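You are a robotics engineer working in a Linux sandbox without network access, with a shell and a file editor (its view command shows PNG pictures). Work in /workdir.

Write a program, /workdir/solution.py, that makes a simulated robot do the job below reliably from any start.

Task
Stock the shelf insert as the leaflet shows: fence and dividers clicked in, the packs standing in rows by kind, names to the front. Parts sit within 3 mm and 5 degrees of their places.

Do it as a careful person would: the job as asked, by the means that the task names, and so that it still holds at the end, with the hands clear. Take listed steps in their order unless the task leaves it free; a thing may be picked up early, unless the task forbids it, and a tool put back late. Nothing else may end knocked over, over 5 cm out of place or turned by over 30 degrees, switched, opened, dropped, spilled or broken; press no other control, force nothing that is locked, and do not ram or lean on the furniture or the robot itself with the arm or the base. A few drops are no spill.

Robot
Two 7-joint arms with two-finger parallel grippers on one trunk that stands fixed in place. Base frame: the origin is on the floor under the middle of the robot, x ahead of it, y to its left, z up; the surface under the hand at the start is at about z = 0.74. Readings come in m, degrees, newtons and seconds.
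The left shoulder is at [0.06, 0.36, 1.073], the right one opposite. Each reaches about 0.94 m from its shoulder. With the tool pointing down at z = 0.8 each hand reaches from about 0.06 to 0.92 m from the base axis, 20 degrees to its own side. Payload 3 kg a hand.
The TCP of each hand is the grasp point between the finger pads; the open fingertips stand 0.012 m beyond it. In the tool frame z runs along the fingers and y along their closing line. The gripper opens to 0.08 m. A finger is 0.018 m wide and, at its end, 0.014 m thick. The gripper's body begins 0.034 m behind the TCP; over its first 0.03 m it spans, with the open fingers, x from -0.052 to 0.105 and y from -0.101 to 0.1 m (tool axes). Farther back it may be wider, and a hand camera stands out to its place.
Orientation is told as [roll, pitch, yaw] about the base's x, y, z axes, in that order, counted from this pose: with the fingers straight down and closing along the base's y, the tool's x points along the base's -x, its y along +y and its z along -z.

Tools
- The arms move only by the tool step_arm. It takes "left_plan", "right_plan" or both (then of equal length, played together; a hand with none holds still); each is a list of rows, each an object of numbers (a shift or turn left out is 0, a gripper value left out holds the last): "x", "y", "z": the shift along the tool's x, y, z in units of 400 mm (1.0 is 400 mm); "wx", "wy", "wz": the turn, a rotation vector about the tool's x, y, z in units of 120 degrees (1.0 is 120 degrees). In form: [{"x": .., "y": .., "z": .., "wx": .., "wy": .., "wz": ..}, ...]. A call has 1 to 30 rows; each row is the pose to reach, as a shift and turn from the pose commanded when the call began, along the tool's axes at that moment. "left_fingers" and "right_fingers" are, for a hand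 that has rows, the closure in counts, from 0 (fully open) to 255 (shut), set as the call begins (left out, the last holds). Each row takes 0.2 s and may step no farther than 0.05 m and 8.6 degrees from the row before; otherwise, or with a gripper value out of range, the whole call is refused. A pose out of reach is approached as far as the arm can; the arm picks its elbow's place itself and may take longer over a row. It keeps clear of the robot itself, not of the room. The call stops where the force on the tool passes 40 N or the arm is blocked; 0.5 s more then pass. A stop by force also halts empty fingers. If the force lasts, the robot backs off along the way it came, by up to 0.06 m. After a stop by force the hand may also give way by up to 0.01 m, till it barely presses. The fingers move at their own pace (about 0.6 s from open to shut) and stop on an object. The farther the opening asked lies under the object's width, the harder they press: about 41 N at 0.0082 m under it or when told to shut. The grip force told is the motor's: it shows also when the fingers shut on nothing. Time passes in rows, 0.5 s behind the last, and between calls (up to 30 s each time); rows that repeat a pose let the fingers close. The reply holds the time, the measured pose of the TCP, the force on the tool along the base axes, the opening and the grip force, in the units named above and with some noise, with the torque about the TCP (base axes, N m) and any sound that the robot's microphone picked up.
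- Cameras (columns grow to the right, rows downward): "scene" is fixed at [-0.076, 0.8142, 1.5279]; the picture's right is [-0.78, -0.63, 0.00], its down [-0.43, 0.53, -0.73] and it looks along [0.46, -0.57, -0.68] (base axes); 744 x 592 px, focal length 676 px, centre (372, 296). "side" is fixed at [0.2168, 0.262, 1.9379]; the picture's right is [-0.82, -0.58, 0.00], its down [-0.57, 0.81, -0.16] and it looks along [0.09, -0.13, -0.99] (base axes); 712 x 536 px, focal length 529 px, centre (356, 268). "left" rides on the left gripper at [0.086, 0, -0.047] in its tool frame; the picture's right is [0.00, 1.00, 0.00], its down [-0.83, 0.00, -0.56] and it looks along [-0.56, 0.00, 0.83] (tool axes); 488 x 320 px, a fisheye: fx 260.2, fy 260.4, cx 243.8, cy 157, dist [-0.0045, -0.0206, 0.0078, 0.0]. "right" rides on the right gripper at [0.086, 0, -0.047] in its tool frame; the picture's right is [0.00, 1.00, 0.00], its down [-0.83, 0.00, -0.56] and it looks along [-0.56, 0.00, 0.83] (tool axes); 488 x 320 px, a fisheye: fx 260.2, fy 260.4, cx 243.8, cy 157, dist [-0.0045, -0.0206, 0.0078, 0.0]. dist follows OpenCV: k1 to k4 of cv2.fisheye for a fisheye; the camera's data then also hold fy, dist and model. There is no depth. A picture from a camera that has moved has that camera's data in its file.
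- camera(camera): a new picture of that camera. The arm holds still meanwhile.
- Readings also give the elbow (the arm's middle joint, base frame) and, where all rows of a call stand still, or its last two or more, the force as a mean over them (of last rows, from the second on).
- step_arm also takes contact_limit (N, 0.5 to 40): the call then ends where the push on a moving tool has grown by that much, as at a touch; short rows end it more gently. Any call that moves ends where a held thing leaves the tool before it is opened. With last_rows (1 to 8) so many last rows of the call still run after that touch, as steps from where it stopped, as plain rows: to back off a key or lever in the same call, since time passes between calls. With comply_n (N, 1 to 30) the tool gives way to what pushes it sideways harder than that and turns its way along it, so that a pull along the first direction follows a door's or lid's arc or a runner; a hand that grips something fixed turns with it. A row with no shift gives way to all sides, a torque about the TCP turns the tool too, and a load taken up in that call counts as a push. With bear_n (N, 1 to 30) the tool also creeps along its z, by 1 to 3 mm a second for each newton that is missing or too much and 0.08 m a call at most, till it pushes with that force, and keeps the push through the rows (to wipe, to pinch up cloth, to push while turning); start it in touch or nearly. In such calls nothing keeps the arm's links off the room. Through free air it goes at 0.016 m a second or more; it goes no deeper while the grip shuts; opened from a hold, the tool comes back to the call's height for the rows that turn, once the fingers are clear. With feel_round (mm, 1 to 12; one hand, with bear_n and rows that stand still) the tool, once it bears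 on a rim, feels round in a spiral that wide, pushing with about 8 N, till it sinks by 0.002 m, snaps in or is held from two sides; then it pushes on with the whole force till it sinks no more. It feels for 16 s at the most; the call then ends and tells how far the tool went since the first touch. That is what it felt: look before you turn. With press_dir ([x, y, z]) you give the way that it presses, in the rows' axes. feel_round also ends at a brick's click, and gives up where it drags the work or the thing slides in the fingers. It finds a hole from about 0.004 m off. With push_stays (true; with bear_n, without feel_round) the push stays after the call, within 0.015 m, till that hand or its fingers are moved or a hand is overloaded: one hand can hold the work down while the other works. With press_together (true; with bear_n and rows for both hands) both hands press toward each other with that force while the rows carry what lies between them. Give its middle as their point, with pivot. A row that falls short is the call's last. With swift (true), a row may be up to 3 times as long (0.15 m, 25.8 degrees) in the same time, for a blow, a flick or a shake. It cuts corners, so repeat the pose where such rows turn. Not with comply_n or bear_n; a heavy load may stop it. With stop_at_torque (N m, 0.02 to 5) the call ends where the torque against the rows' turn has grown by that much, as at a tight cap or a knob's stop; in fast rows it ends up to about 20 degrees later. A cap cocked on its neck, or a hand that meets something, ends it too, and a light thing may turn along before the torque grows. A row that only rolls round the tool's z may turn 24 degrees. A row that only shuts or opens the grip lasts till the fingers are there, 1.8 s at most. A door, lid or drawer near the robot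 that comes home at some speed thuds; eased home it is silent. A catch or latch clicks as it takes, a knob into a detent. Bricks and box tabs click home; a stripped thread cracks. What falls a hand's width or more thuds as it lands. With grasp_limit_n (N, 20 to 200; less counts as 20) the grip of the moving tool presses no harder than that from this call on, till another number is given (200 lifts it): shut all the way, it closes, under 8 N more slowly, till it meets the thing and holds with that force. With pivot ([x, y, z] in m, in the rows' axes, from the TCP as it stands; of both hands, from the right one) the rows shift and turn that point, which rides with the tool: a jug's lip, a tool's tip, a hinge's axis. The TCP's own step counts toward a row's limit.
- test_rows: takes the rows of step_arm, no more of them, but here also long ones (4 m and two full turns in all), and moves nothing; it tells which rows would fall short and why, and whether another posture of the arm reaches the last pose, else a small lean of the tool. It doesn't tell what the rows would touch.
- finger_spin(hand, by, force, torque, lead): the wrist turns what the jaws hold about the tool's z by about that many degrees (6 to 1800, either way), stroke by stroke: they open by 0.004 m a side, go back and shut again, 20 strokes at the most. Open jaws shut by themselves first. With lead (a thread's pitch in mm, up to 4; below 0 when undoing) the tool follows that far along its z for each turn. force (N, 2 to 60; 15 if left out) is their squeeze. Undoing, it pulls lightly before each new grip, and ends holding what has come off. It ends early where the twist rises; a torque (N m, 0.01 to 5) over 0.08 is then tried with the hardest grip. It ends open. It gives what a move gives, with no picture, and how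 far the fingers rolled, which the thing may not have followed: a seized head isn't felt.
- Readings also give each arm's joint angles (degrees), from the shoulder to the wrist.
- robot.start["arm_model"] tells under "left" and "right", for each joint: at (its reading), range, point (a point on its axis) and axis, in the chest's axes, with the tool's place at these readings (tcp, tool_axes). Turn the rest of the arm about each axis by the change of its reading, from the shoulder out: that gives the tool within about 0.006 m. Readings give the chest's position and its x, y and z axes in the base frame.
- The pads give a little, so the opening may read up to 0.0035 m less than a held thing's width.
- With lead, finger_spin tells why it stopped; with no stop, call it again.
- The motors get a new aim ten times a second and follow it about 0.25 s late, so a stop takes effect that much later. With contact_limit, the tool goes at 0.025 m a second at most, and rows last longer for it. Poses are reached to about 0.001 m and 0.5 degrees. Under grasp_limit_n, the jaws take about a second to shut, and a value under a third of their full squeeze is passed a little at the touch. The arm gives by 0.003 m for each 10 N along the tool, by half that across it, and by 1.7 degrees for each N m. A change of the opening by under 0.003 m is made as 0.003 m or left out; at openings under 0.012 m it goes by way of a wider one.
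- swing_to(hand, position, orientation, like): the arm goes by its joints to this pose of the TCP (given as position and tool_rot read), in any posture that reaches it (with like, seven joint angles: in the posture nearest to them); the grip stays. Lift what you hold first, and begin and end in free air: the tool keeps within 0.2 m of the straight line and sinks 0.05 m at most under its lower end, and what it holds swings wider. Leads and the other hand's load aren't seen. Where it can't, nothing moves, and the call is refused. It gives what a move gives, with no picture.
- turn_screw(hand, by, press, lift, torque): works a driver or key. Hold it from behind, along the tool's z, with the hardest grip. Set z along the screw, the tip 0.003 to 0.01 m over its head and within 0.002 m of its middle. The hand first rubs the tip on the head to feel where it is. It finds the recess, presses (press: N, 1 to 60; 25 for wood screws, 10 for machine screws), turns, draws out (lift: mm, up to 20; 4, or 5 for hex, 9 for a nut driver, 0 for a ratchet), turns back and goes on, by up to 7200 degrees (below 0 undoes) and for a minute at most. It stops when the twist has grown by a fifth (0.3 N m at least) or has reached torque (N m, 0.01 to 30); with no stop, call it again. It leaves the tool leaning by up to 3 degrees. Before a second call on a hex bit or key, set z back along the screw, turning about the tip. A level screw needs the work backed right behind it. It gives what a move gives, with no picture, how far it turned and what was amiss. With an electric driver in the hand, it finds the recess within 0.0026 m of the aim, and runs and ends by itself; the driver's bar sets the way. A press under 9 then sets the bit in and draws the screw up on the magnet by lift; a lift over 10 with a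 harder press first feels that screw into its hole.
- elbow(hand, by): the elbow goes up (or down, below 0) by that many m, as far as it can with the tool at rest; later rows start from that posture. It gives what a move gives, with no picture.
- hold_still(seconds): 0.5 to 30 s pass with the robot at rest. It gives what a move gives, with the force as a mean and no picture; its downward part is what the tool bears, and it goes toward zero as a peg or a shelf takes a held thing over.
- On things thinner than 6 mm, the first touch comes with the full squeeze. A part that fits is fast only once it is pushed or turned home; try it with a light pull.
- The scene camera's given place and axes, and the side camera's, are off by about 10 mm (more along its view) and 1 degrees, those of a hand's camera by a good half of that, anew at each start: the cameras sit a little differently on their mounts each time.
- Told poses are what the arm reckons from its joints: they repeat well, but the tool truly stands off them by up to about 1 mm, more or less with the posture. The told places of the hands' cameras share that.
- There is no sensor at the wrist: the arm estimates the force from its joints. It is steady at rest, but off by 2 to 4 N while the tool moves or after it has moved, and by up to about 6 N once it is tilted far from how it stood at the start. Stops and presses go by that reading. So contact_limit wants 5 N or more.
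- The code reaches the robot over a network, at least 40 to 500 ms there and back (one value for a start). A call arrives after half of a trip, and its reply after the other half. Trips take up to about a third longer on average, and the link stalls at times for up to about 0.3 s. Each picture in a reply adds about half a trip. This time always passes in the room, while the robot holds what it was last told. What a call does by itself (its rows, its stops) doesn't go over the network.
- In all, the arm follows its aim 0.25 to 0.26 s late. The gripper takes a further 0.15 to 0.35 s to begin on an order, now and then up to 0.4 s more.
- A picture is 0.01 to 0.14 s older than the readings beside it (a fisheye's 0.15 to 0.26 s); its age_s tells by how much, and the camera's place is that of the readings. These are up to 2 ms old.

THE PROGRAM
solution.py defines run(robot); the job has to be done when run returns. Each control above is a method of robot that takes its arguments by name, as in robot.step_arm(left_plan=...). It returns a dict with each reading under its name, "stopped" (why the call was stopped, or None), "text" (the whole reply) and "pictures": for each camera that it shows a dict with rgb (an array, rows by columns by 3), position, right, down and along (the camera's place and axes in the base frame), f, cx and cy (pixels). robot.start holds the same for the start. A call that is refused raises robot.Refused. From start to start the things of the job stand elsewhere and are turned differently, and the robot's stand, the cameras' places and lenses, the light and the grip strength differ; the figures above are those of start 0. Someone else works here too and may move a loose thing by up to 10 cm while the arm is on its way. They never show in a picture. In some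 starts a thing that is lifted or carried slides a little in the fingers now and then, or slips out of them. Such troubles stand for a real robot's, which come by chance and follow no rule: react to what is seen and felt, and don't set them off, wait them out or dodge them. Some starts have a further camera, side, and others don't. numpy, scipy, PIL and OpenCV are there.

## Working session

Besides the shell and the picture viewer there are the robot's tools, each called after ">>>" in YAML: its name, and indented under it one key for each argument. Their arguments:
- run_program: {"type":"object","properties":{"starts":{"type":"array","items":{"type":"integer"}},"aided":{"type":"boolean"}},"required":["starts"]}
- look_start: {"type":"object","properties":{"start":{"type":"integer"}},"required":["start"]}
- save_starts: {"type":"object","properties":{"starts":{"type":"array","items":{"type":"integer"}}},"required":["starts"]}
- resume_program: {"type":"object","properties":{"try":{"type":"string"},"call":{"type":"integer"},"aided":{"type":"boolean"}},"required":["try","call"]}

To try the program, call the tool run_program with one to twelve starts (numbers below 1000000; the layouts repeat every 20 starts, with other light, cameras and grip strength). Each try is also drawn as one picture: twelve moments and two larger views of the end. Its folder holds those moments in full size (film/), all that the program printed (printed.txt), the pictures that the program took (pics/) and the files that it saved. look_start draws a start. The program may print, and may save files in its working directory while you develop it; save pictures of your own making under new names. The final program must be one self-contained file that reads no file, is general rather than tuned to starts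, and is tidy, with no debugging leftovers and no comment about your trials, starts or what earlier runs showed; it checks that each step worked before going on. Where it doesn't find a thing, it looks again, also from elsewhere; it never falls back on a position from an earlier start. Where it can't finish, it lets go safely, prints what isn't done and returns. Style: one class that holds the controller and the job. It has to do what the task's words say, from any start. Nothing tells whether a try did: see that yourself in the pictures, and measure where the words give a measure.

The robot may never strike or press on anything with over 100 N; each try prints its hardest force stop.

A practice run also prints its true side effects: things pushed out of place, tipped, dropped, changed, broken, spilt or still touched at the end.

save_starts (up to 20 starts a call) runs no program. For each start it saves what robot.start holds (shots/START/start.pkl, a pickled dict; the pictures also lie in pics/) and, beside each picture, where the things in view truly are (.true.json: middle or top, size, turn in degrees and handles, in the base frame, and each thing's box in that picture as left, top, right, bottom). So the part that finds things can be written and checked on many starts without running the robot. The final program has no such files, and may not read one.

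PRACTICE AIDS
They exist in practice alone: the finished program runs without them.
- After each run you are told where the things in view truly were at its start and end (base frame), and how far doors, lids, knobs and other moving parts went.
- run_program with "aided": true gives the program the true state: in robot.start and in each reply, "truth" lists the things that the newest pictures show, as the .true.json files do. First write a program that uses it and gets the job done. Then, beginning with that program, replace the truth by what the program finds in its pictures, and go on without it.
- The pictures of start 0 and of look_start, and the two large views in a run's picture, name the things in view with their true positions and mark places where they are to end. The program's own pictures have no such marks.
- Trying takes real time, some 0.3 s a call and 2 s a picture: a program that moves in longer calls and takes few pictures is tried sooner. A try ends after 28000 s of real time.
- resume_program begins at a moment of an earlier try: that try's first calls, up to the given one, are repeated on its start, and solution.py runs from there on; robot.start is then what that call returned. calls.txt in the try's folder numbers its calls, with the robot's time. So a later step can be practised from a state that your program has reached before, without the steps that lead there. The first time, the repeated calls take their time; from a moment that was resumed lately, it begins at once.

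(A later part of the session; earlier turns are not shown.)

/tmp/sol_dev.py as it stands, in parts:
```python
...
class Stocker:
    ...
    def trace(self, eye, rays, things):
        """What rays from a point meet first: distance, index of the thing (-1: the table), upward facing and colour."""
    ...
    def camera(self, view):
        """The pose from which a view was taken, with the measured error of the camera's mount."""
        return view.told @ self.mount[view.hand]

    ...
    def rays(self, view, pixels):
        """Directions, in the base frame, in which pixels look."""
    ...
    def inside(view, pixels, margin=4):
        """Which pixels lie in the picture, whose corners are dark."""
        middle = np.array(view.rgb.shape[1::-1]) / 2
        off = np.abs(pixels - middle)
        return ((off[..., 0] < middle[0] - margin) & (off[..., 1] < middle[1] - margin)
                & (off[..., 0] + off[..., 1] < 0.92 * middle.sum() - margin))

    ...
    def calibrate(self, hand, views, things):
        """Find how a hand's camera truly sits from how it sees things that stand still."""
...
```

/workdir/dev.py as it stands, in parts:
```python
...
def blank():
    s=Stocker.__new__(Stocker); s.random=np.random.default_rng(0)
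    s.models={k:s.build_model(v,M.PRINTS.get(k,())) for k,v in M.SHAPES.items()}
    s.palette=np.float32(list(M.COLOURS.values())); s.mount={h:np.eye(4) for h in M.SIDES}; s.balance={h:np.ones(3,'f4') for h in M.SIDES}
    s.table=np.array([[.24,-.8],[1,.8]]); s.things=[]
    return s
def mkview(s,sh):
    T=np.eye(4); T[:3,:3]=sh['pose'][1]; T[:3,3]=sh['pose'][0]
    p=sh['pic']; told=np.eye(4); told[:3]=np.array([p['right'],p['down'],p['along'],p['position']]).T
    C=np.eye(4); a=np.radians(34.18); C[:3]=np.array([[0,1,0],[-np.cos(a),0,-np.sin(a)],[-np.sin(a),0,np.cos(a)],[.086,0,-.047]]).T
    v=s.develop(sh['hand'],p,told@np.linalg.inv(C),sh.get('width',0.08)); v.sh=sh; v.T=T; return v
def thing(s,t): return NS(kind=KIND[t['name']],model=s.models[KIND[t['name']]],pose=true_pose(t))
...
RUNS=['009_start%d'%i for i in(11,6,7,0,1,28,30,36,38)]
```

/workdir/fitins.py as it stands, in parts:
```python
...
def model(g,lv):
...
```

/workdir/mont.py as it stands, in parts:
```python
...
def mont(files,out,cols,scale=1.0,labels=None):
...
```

```bash
cd /workdir; cat ex4.py; cat kin.py; cat ex6.py; ls runs; ls shots/0 shots/0/pics
```

```text
def cnt(w): return int(round(255*(1-np.clip(w,0,0.08)/0.08)))
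def wrap(a): return (a+180)%360-180
SH={'left':np.array([0.06,0.36]),'right':np.array([0.06,-0.36])}
class J(B):
    def __init__(s,robot):
        super().__init__(robot); s.T=[]; s.held=None; s.rel=None; s.upd(robot.start,True)
    def upd(s,rep,first=False):
        used=set(); new=[]
        tr=rep.get('truth',[])
        pairs=sorted((np.linalg.norm(np.subtract(t['centre'],o['centre']))*(0.2 if o is s.held else 1),i,k) for i,t in enumerate(tr) for k,o in enumerate(s.T) if t['name']==o['name'])
        m={}
        for d,i,k in pairs:
            if i not in m and k not in used and (d<0.16 or first): m[i]=k; used.add(k)
        for i,t in enumerate(tr):
            if i not in m: s.T.append(dict(t)); continue
            o=s.T[m[i]]; d=np.subtract(t['centre'],o['centre'])
            if o is not s.held and (np.abs(d).max()>0.0015 or abs(wrap(t['yaw']-o['yaw']))>1.5 or abs(t['tilt']-o['tilt'])>1):
                print('  MOVED',rep.get('time'),o['name'],o['centre'],o['yaw'],'->',t['centre'],t['yaw'],t['tilt'])
            o.update(t)
            if o is s.held and 'time' in rep:
                p,R=s.pose(s.h); rel=np.r_[R.T@(np.array(t['centre'])-p)*1000,t['tilt']]
                if s.rel is None or np.abs(rel-s.rel).max()>1.6: print('  INHAND',rep['time'],rel.round(1),'z',p[2],'w',rep[s.h+'_width']); s.rel=rel
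    def go(s,h,way,**kw):
        ok=super().go(h,way,**kw); s.upd(s.last)
        if 'heard' in s.last['text']: print('  ',[x for x in s.last['text'].split('\n') if 'heard' in x])
        return ok
    def mv(s,h,p,yaw,**kw):
        y0=s.yaw[h]; p0=s.cmd[h][0]; n=int(abs(yaw-y0)//90)+1; p=np.array(p,float)
        ok=s.go(h,[(p0+(p-p0)*i/n,rpy(0,0,y0+(yaw-y0)*i/n)) for i in range(1,n+1)],**kw); s.yaw[h]=yaw
        e=np.linalg.norm(s.pose(h)[0]-p)
        if ok and e>0.003 and 'contact_limit' not in kw: print('  SHORT',round(e,4),p,yaw,s.last[h+'_joint angles'],s.last['text'][-300:].replace('\n',' ') if e>0.012 else '')
        return ok
    def j7(s,h,p,yaw):
        d=np.array(p[:2])-SH[h]; az=np.degrees(np.arctan2(d[1],d[0])); return (yaw-az)*(1 if h=='left' else -1)
    def over(s,h,p,yaw): j=s.j7(h,p,yaw); return max(0,j-112,-202-j)
    def plan(s,h,c,yaw,dst,dyaw,sym=False):
        o=[]
        for k in range(-2,3):
            for m in range(-2,3):
                if sym or (k-m)%2==0: o.append((s.over(h,c,yaw+180*k)+s.over(h,dst,dyaw+180*m)+.01*abs(yaw+180*k-dyaw-180*m)+.01*abs(dyaw+180*m),yaw+180*k,dyaw+180*m))
        return min(o)[1:]
    def use(s,h):
        o='left' if h=='right' else 'right'
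        if s.h!=h:
            sg=1 if o=='left' else -1
            p=s.cmd[o][0]; s.mv(o,[p[0],p[1],max(p[2],0.98)],s.yaw[o]); s.mv(o,[0.40,sg*0.55,1.05],0)
            if abs(s.last[o+'_joint angles'][2])>25:
                s.last=s.r.swing_to(hand=o,position=[0.40,sg*0.55,1.05],orientation=[0,0,0],like=[-25,-25,0,145,0,60,-25]); s.cmd[o]=s.pose(o); print('swing',s.last[o+'_joint angles'])
        s.h=h
    def carry(s,o,h,gz,yaw0,opening,dst,dyaw,sym,kw):
        s.use(h); s.mv(h,[*s.cmd[h][0][:2],max(0.93,s.cmd[h][0][2])],s.yaw[h])
        for k in range(3):
            c=np.array(o['centre']); a,b=s.plan(h,c,o['yaw']+yaw0,dst,dyaw,sym)
            s.mv(h,[c[0],c[1],0.90],a,fingers=cnt(opening))
            if np.linalg.norm(c-o['centre'])>0.002: continue
            s.mv(h,[c[0],c[1],gz+0.04],a)
            if np.linalg.norm(c-o['centre'])<0.002: break
        if o['tilt']>5: print('LYING',o); return None
        s.mv(h,[c[0],c[1],gz],a,step=0.015,hold=1)
        s.go(h,[s.cmd[h]],fingers=255,hold=2,**kw); s.held=o; s.rel=None; s.upd(s.last); print('  w',s.last[h+'_width'],s.last[h+'_gripper_force'],a,b)
        for q,y in (([c[0],c[1],gz+0.02],a),([c[0],c[1],gz+0.105],a),([dst[0],dst[1],gz+0.105],b),([dst[0],dst[1],dst[2]+0.02],b)):
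            if not s.mv(h,q,y,step=0.03) or s.last[h+'_width']<0.002:
                s.go(h,[s.cmd[h]],hold=4); print('LOST',o); s.held=None; s.mv(h,[*s.cmd[h][0][:2],0.93],s.yaw[h]); return None
        return b
def run(robot):
    s=J(robot); s.yaw={'left':0,'right':0}; s.h=None
    for h in('left','right'): s.mv(h,[0.45,0.3 if h=='left' else -0.3,1.08],0)
    for h in('left','right'): s.upd(s.r.camera(camera=h))
    s.upd(s.r.camera(camera='scene'))
    get=lambda n:[t for t in s.T if n in t['name'] and 'leaflet' not in t['name']]
    I=np.array(get('insert')[0]['centre']); I[2]=0.74
    jobs=[(get('fence')[0],0.771,0,I+[-0.0915,0,0.039],-90)]
    for d in get('divider'): jobs.append((d,0.789,90,I+[0.019,0.057*np.sign(d['centre'][1]-I[1]),0.057],0))
    for o,gz,y0,dst,dy in jobs:
        h='left' if o['centre'][1]>I[1]-0.1 else 'right'; print('==',o['name'],h,s.last['time'])
        b=s.carry(o,h,gz,y0,0.016,dst,dy,True,{})
        if b is None: continue
        s.mv(h,dst+[0,0,0.005],b,step=0.01,hold=1)
        s.mv(h,dst-[0,0,0.012],b,step=0.002,contact_limit=30); print('  F',s.last[h+'_force'],s.last[h+'_position'])
        s.go(h,[(s.pose(h)[0],s.cmd[h][1])],hold=1)
        s.go(h,[s.cmd[h]],fingers=cnt(0.016),hold=2); print('  END',np.round((o['centre']-I)*1000,1),o['yaw'],o['tilt']); s.held=None
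        s.mv(h,[dst[0],dst[1],0.93],b)
    for name,ly,n,pitch,top,th,dep in(('day',0.114,5,0.0411,0.079,0.035,0.010),('night',0,3,0.0672,0.079,0.057,0.010),('liner',-0.114,4,0.0512,0.068,0.045,0.008)):
        todo=get(name); far='right' if ly+I[1]>0 else 'left'
        todo.sort(key=lambda o:(o['centre'][1]>I[1])!=(far=='left'))
        for k,o in enumerate(todo):
            h='left' if o['centre'][1]>I[1] else 'right'; print('==',o['name'],h,s.last['time'])
            gz=0.74+top+0.012-dep; dst=I+[0.0153+(k-(n-1)/2)*pitch,ly,0.014+top+0.012+0.001]
            b=s.carry(o,h,gz,0,th+0.018,dst,-90,False,dict(grasp_limit_n=30))
            if b is None: continue
            s.mv(h,dst,b,step=0.01,hold=2); c0=np.array(o['centre']); s.held=None
            w=s.last[h+'_width']
            s.last=s.r.step_arm(**{h+'_plan':[{}]*3,h+'_fingers':cnt(w+0.007)}); s.held=o; s.upd(s.last); s.held=None
            print('  END before',np.round((c0-dst)[:2]*1000,1),'after',np.round((o['centre']-dst)[:2]*1000,1),o['yaw'],o['tilt'],o['foot_top_z'])
            s.mv(h,[dst[0],dst[1],0.93],b)
    s.use('left' if s.h=='right' else 'right')
import numpy as np,pickle
from scipy.spatial.transform import Rotation as Rot
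from base import rpy
class K:
    def __init__(s,m,chest):
        s.at=np.radians(m['at']); s.lo,s.hi=np.radians(m['range']).T; s.P=np.array(m['point'])+chest; s.A=np.array(m['axis']); s.A/=np.linalg.norm(s.A,axis=1,keepdims=True)
        s.tcp=np.array(m['tcp'])+chest; s.R=np.array(m['tool_axes']).T
    def fk(s,q):
        R=np.eye(3);t=np.zeros(3);P=[];A=[]
        Rs=Rot.from_rotvec(s.A*(q-s.at)[:,None]).as_matrix()
        for i in range(7):
            P.append(R@s.P[i]+t);A.append(R@s.A[i]); t=t+R@(s.P[i]-Rs[i]@s.P[i]); R=R@Rs[i]
        return R@s.tcp+t,R@s.R,np.array(P),np.array(A)
    def ik(s,p,R,q,n=60,g=0.0):
        q=q.copy()
        for it in range(n):
            x,Q,P,A=s.fk(q); e=np.r_[p-x,0.3*Rot.from_matrix(R@Q.T).as_rotvec()]
            J=np.vstack([np.cross(A,x-P).T,0.3*A.T]); Ji=J.T@np.linalg.inv(J@J.T+1e-4*np.eye(6))
            dq=Ji@e
            if g and it<n-8:
                gr=np.exp(-(q-s.lo)/.15)-np.exp(-(s.hi-q)/.15); dq+=(np.eye(7)-Ji@J)@gr*g
            q=np.clip(q+dq*min(1,.3/(abs(dq).max()+1e-9)),s.lo,s.hi)
        return q,np.linalg.norm(e)
if __name__=='__main__':
    d=pickle.load(open('shots/8/start.pkl','rb')); k=K(d['arm_model']['right'],np.array(d['chest position']))
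    rng=np.random.default_rng(0)
    for p,yaw in(([0.273,-0.413,0.805],91),([0.323,-0.335,0.81],6)):
      for tilt in(0,15,-15,30,-30):
        R=rpy(0,tilt,yaw); sol=[]
        for i in range(14):
            q,e=k.ik(np.array(p),R,np.radians([0,-20,0,150,0,50,-yaw])+rng.normal(0,.6,7)*[1,.3,1,.1,1.5,.3,1],g=.5)
            if e<1e-3: sol.append((np.degrees(min((q-k.lo).min(),(k.hi-q).min())).round(0),np.degrees(q).round(0).tolist(),k.fk(q)[2][3].round(2).tolist()))
        sol.sort(reverse=True); print(p,tilt)
        for x in sol[:1]+sol[len(sol)//2:len(sol)//2+1]: print('   ',*x)
def cnt(w): return int(round(255*(1-np.clip(w,0,0.08)/0.08)))
def run(robot):
    s=B(robot); S=[]; T={}
    def note(rep):
        for t in rep.get('truth',[]): T[(t['name'],tuple(t['centre']))]=t
    note(robot.start)
    def goto(h,p,R):
        s.go(h,[(p,R)],hold=1)
        e=np.linalg.norm(s.pose(h)[0]-p)
        if e>0.004: s.cmd[h]=s.pose(h); print('short',h,np.round(p,2),round(e,3))
    def shot(h,tag,**kw):
        pic=s.cam(h); note(s.lc); S.append(dict(hand=h,tag=tag,pic=pic,truth=s.lc.get('truth'),pose=s.pose(h),joints=s.last[h+'_joint angles'],**kw))
    def park(h):
        sg=1 if h=='left' else -1
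        p,R=s.cmd[h]; goto(h,[p[0],p[1],max(p[2],1.05)],R); goto(h,[0.38,sg*0.5,1.2],rpy(0,0,0))
        s.last=robot.swing_to(hand=h,position=[0.38,sg*0.5,1.2],orientation=[0,0,0],like=[-20,-30,0,125,0,80,-20]); s.cmd[h]=s.pose(h); print(s.last[h+'_joint angles'])
    for h in('left','right'): park(h)
    note(robot.camera(camera='scene'))
    for h in('left','right'):
        sg=1 if h=='left' else -1
        for x,y,d,t,yaw in((.5,.55,.42,25,80),(.5,.33,.42,25,80),(.45,.45,.42,15,0),(.68,.3,.44,28,0),(.5,.5,.42,15,-90),(.5,.25,.42,15,-90),(.55,0,.42,15,-90),(.5,0,.42,20,0)):
            goto(h,*view([x,sg*y,.74],d,t,sg*yaw)); shot(h,'survey')
        I=np.array([t for t in T.values() if t['name']=='shelf insert'][0]['centre']); I[2]=.75
        for dx,d,t,yaw in((-.03,.3,20,45),(-.03,.26,45,0),(-.03,.3,5,0),(-.03,.25,34.18,-45),(0,.24,34.18,-90),(0,.3,10,-90),(-.02,.28,45,-135)):
            goto(h,*view(I+[dx,0,0],d,t,sg*yaw)); shot(h,'ins')
        goto(h,[0.5,sg*0.3,1.05],rpy(0,0,-sg*45))
        mine=[t for t in T.values() if ('pack' in t['name'] or 'carton' in t['name'] or 'divider' in t['name']) and (t['centre'][1]-I[1])*sg>0]
        far=[t for t in T.values() if t['name']=='front fence']
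        orb=[t for t in mine if any(np.linalg.norm(np.subtract(t['centre'][:2],c))<0.003 for c in([0.549,0.357],[0.505,0.554],[0.45,-0.371],[0.429,-0.286],[0.504,-0.461],[0.533,-0.212]))]
        for t in orb:
            c=np.array(t['centre']); ys=sorted(y for y in (t['yaw']+45*k for k in range(-12,13)) if -200<y*sg<=160)
            for tilt,d,yy in((58,.2,ys),(20,.2,ys[::-2])):
                for y in yy:
                    goto(h,*view(c+[0,0,0.012],d,tilt,y)); shot(h,'orbit',of=t)
            goto(h,[c[0],c[1],1.0],rpy(0,0,0))
            park(h)
        for t in mine[:3]+far:
            c=np.array(t['centre']); y=t['yaw']+(90 if 'divider' in t['name'] else 0); y=(y+sg*30+90)%180-90-sg*30
            p=s.cmd[h][0]; goto(h,[p[0],p[1],max(p[2],0.95)],s.cmd[h][1])
            for z,dy in((0.95,50),(0.90,0),(0.85,0)):
                if 'fence' in t['name'] and z>.86: continue
                if 'fence' in t['name']: goto(h,[c[0]-.05,c[1],.95],rpy(0,0,y)); c[0]-=.03
                R=rpy(0,0,y+dy); goto(h,np.array([c[0],c[1],z])+R[:,0]*(z-0.85)*0.2,R); shot(h,'hover',of=t)
        park(h)
    pickle.dump(dict(shots=S,truth=list(T.values())),open('shots.pkl','wb'))
    print(len(S),s.last['time'])
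002_start1
003_start12
004_start12
005_start12
006_start12
007_start12
008_start1
008_start12
008_start2
008_start3
008_start4
008_start5
009_start0
009_start1
009_start11
009_start19
009_start28
009_start30
009_start36
009_start38
009_start6
009_start7
shots/0:
pics
start.pkl

shots/0/pics:
000_left.json
000_left.png
000_left.true.json
000_right.json
000_right.png
000_right.true.json
000_scene.json
000_scene.png
000_scene.true.json
000_side.json
000_side.png
000_side.true.json
```

View /workdir/start0/pics/000_scene.png

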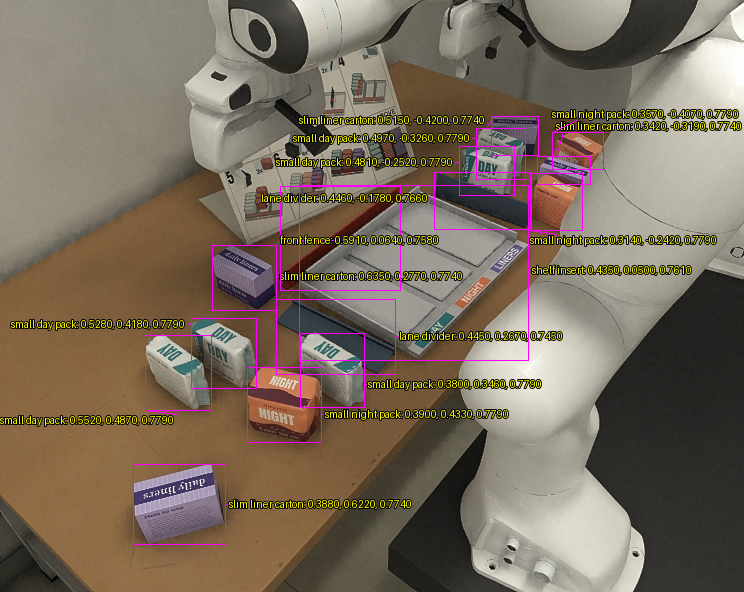

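```bash
cd /workdir; cat mont.py; cat > t6.py <<'E'
from dev import *
from mont import mont
ims=[]
for run in RUNS[:9]:
    s=blank(); D=pickle.load(open(f'runs/{run}/shots.pkl','rb'))
    S=[x for x in D['shots'] if x['tag']=='hover' and 'liner' in x['of']['name']]
    for x in S[:3:2][:1]+S[1:2]:
        v=mkview(s,x); ims.append(v.rgb.clip(0,255).astype('u1')[...,::-1])
print(len(ims))
mont(ims[:9],'v/m.png',3)
E
python t6.py
```

```text
import sys,cv2,numpy as np
def mont(files,out,cols,scale=1.0,labels=None):
    ims=[cv2.imread(f) if isinstance(f,str) else f for f in files]
    ims=[cv2.resize(i,None,fx=scale,fy=scale,interpolation=cv2.INTER_CUBIC if scale>1 else cv2.INTER_AREA) for i in ims]
    h=max(i.shape[0] for i in ims); w=max(i.shape[1] for i in ims)
    rows=(len(ims)+cols-1)//cols
    M=np.zeros((rows*h,cols*w,3),np.uint8)
    for k,i in enumerate(ims):
        r,c=divmod(k,cols); M[r*h:r*h+i.shape[0],c*w:c*w+i.shape[1]]=i
        if labels: cv2.putText(M,str(labels[k]),(c*w+4,r*h+16),cv2.FONT_HERSHEY_SIMPLEX,0.5,(0,255,255),1)
    cv2.imwrite(out,M)
if __name__=='__main__':
    mont(sys.argv[4:],sys.argv[1],int(sys.argv[2]),float(sys.argv[3]),[f.split('/')[-1] for f in sys.argv[4:]])
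18
```

View /workdir/v/m.png

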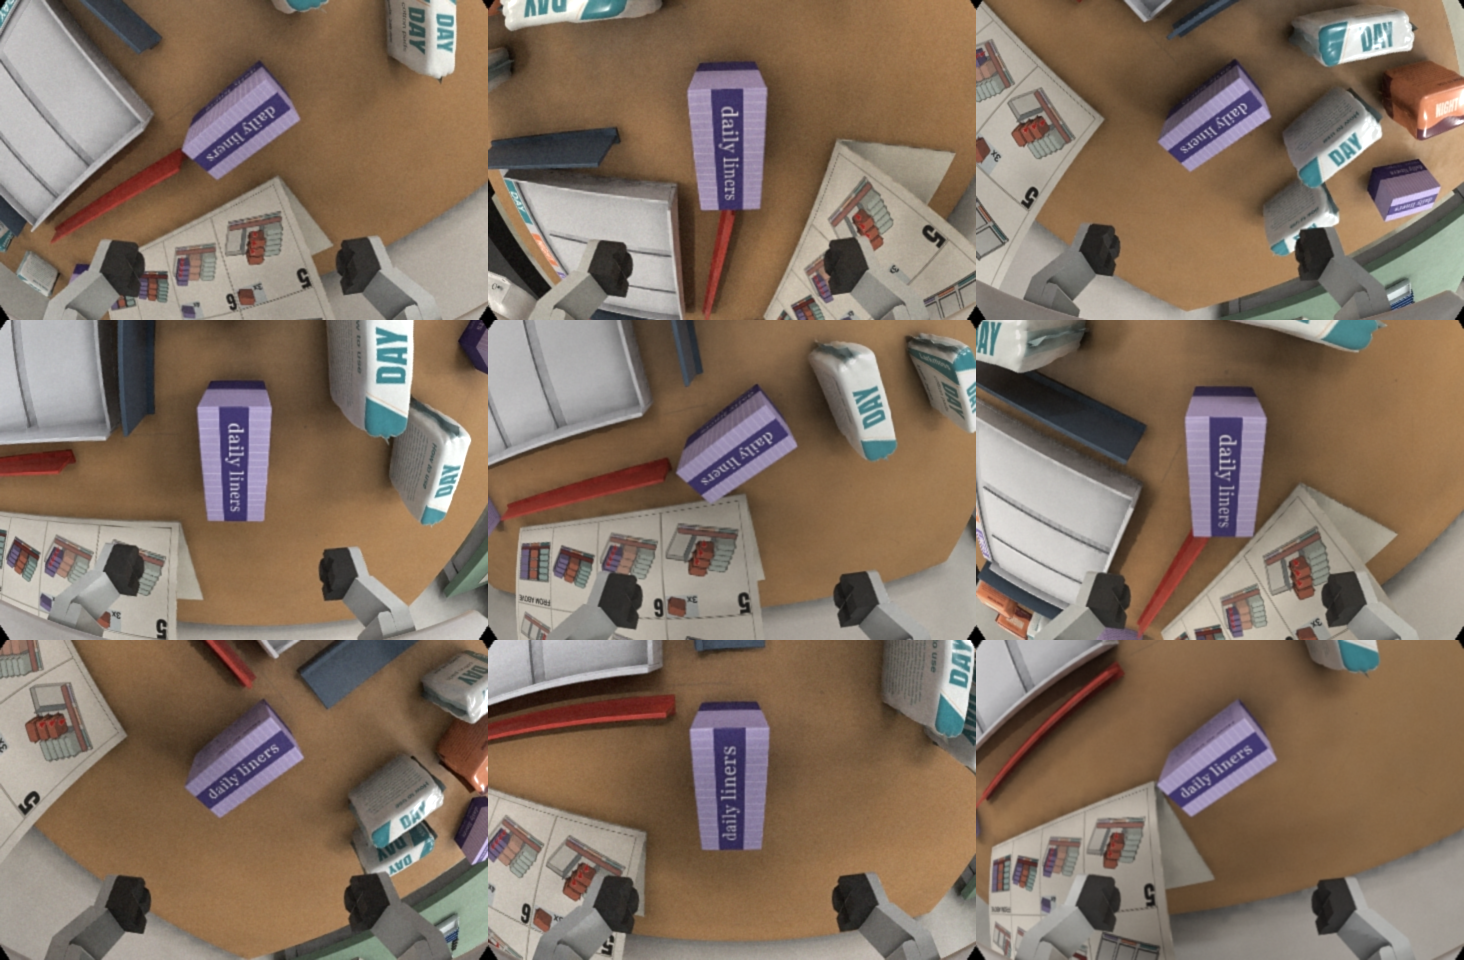

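```bash
cd /workdir; cat > t7.py <<'E'
from dev import *
# confusion of colours: per kind, face, tint -> mean odds, over survey and hover views with true poses
import collections
names=list(M.COLOURS); acc=collections.defaultdict(list); col=collections.defaultdict(list)
for run in RUNS:
    s=blank(); D=pickle.load(open(f'runs/{run}/shots.pkl','rb'))
    S=[x for x in D['shots'] if x['tag'] in('survey','ins','hover')]; V=[mkview(s,x) for x in S]
    I=[thing(s,t) for t in D['truth'] if t['name']=='shelf insert'][:1]
    for h in M.SIDES: s.calibrate(h,[v for v in V if v.hand==h and v.sh['tag']!='hover'],I)
    pickle.dump(s.mount,open(f'runs/{run}/mount.pkl','wb'))
    for v in V:
        T=[thing(s,t) for t in v.sh['truth']]
        eye=s.camera(v)[:3,3]; rays=s.rays(v,v.pixels); d,w,up,c=s.trace(eye,rays,T+v.fingers)
        ok=s.inside(v,v.pixels)&(d<.55)
        od=v.odds.reshape(len(d),-1); rgb=v.rgb[::2,::2].reshape(-1,3)
        for i,t in enumerate(T):
            for cc in t.model.colours:
                for top in(0,1):
                    m=ok&(w==i)&(c==cc)&((up>.7)==top)
                    if m.sum()>8: acc[t.kind,names[cc],top].append(od[m].mean(0)); col[t.kind,names[cc],top].append(np.median(rgb[m],0))
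print(' '*22,' '.join(n[:4].rjust(4) for n in names))
for k in sorted(acc): print(str(k).replace("'",'').ljust(22),' '.join('%4.0f'%(100*x) for x in np.mean(acc[k],0)),np.median(col[k],0).round(),len(acc[k]))
E
time python t7.py
```

```text
                       tabl whit teal slat oran maro lila indi  red  any
(day, teal, 0)           14   53   23   10    0    0    0    0    0    0 [74. 82. 75.] 497
(day, teal, 1)            4   38   56    3    0    0    0    0    0    0 [ 95. 129. 133.] 754
(day, white, 0)          12   83    1    3    0    0    1    0    0    0 [109. 104.  97.] 1023
(day, white, 1)           7   87    5    1    0    0    0    0    0    0 [191. 191. 187.] 802
(divider, slate, 0)      13    6    0   79    0    0    1    0    0    0 [38. 39. 41.] 529
(divider, slate, 1)      13   18    0   66    1    0    2    0    0    0 [40. 43. 48.] 531
(fence, red, 0)           3    2    0    0    9    4    0    0   82    0 [101.  37.  30.] 371
(fence, red, 1)           7    2    0    0   26    3    0    0   62    0 [109.  41.  33.] 344
(insert, indigo, 1)       4   12    0    0    0    2   74    8    0    0 [151. 140. 169.] 227
(insert, orange, 1)      27   33    0    0   40    0    0    0    0    0 [202. 144. 120.] 220
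(insert, teal, 1)         3   31   65    2    0    0    0    0    0    0 [ 91. 128. 133.] 229
(insert, white, 0)       10   83    0    5    0    0    2    0    0    0 [112. 109. 108.] 340
(insert, white, 1)        5   93    0    0    0    0    1    0    0    0 [163. 160. 161.] 337
(leaflet, white, 0)       4   86    0    0    3    2    4    0    0    0 [161. 153. 137.] 22
(liner, indigo, 0)        8    3    0    2    1    9   30   46    0    0 [45. 34. 54.] 583
(liner, indigo, 1)        1    1    0    0    0    3   54   41    0    0 [ 90.  79. 120.] 499
(liner, lilac, 0)         2    3    0    0    2    3   88    2    0    0 [110.  94. 114.] 626
(liner, lilac, 1)         4    6    0    0    1    1   86    3    0    0 [166. 152. 182.] 523
(night, maroon, 0)       24    1    0    0   56   14    0    0    5    0 [73. 43. 32.] 323
(night, maroon, 1)        8    7    0    0   14   63    4    0    3    0 [101.  59.  65.] 396
(night, orange, 0)        8    2    0    0   88    2    0    0    0    0 [134.  79.  55.] 497
(night, orange, 1)       16    8    0    0   74    1    0    0    0    0 [205. 134.  99.] 430
(night, white, 0)        49   18    0    0   30    2    1    0    0    0 [142. 106.  84.] 157
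(night, white, 1)        18   70    0    0   12    0    0    0    0    0 [214. 184. 166.] 368
real	0m35.399s
user	0m46.536s
sys	0m0.470s
```

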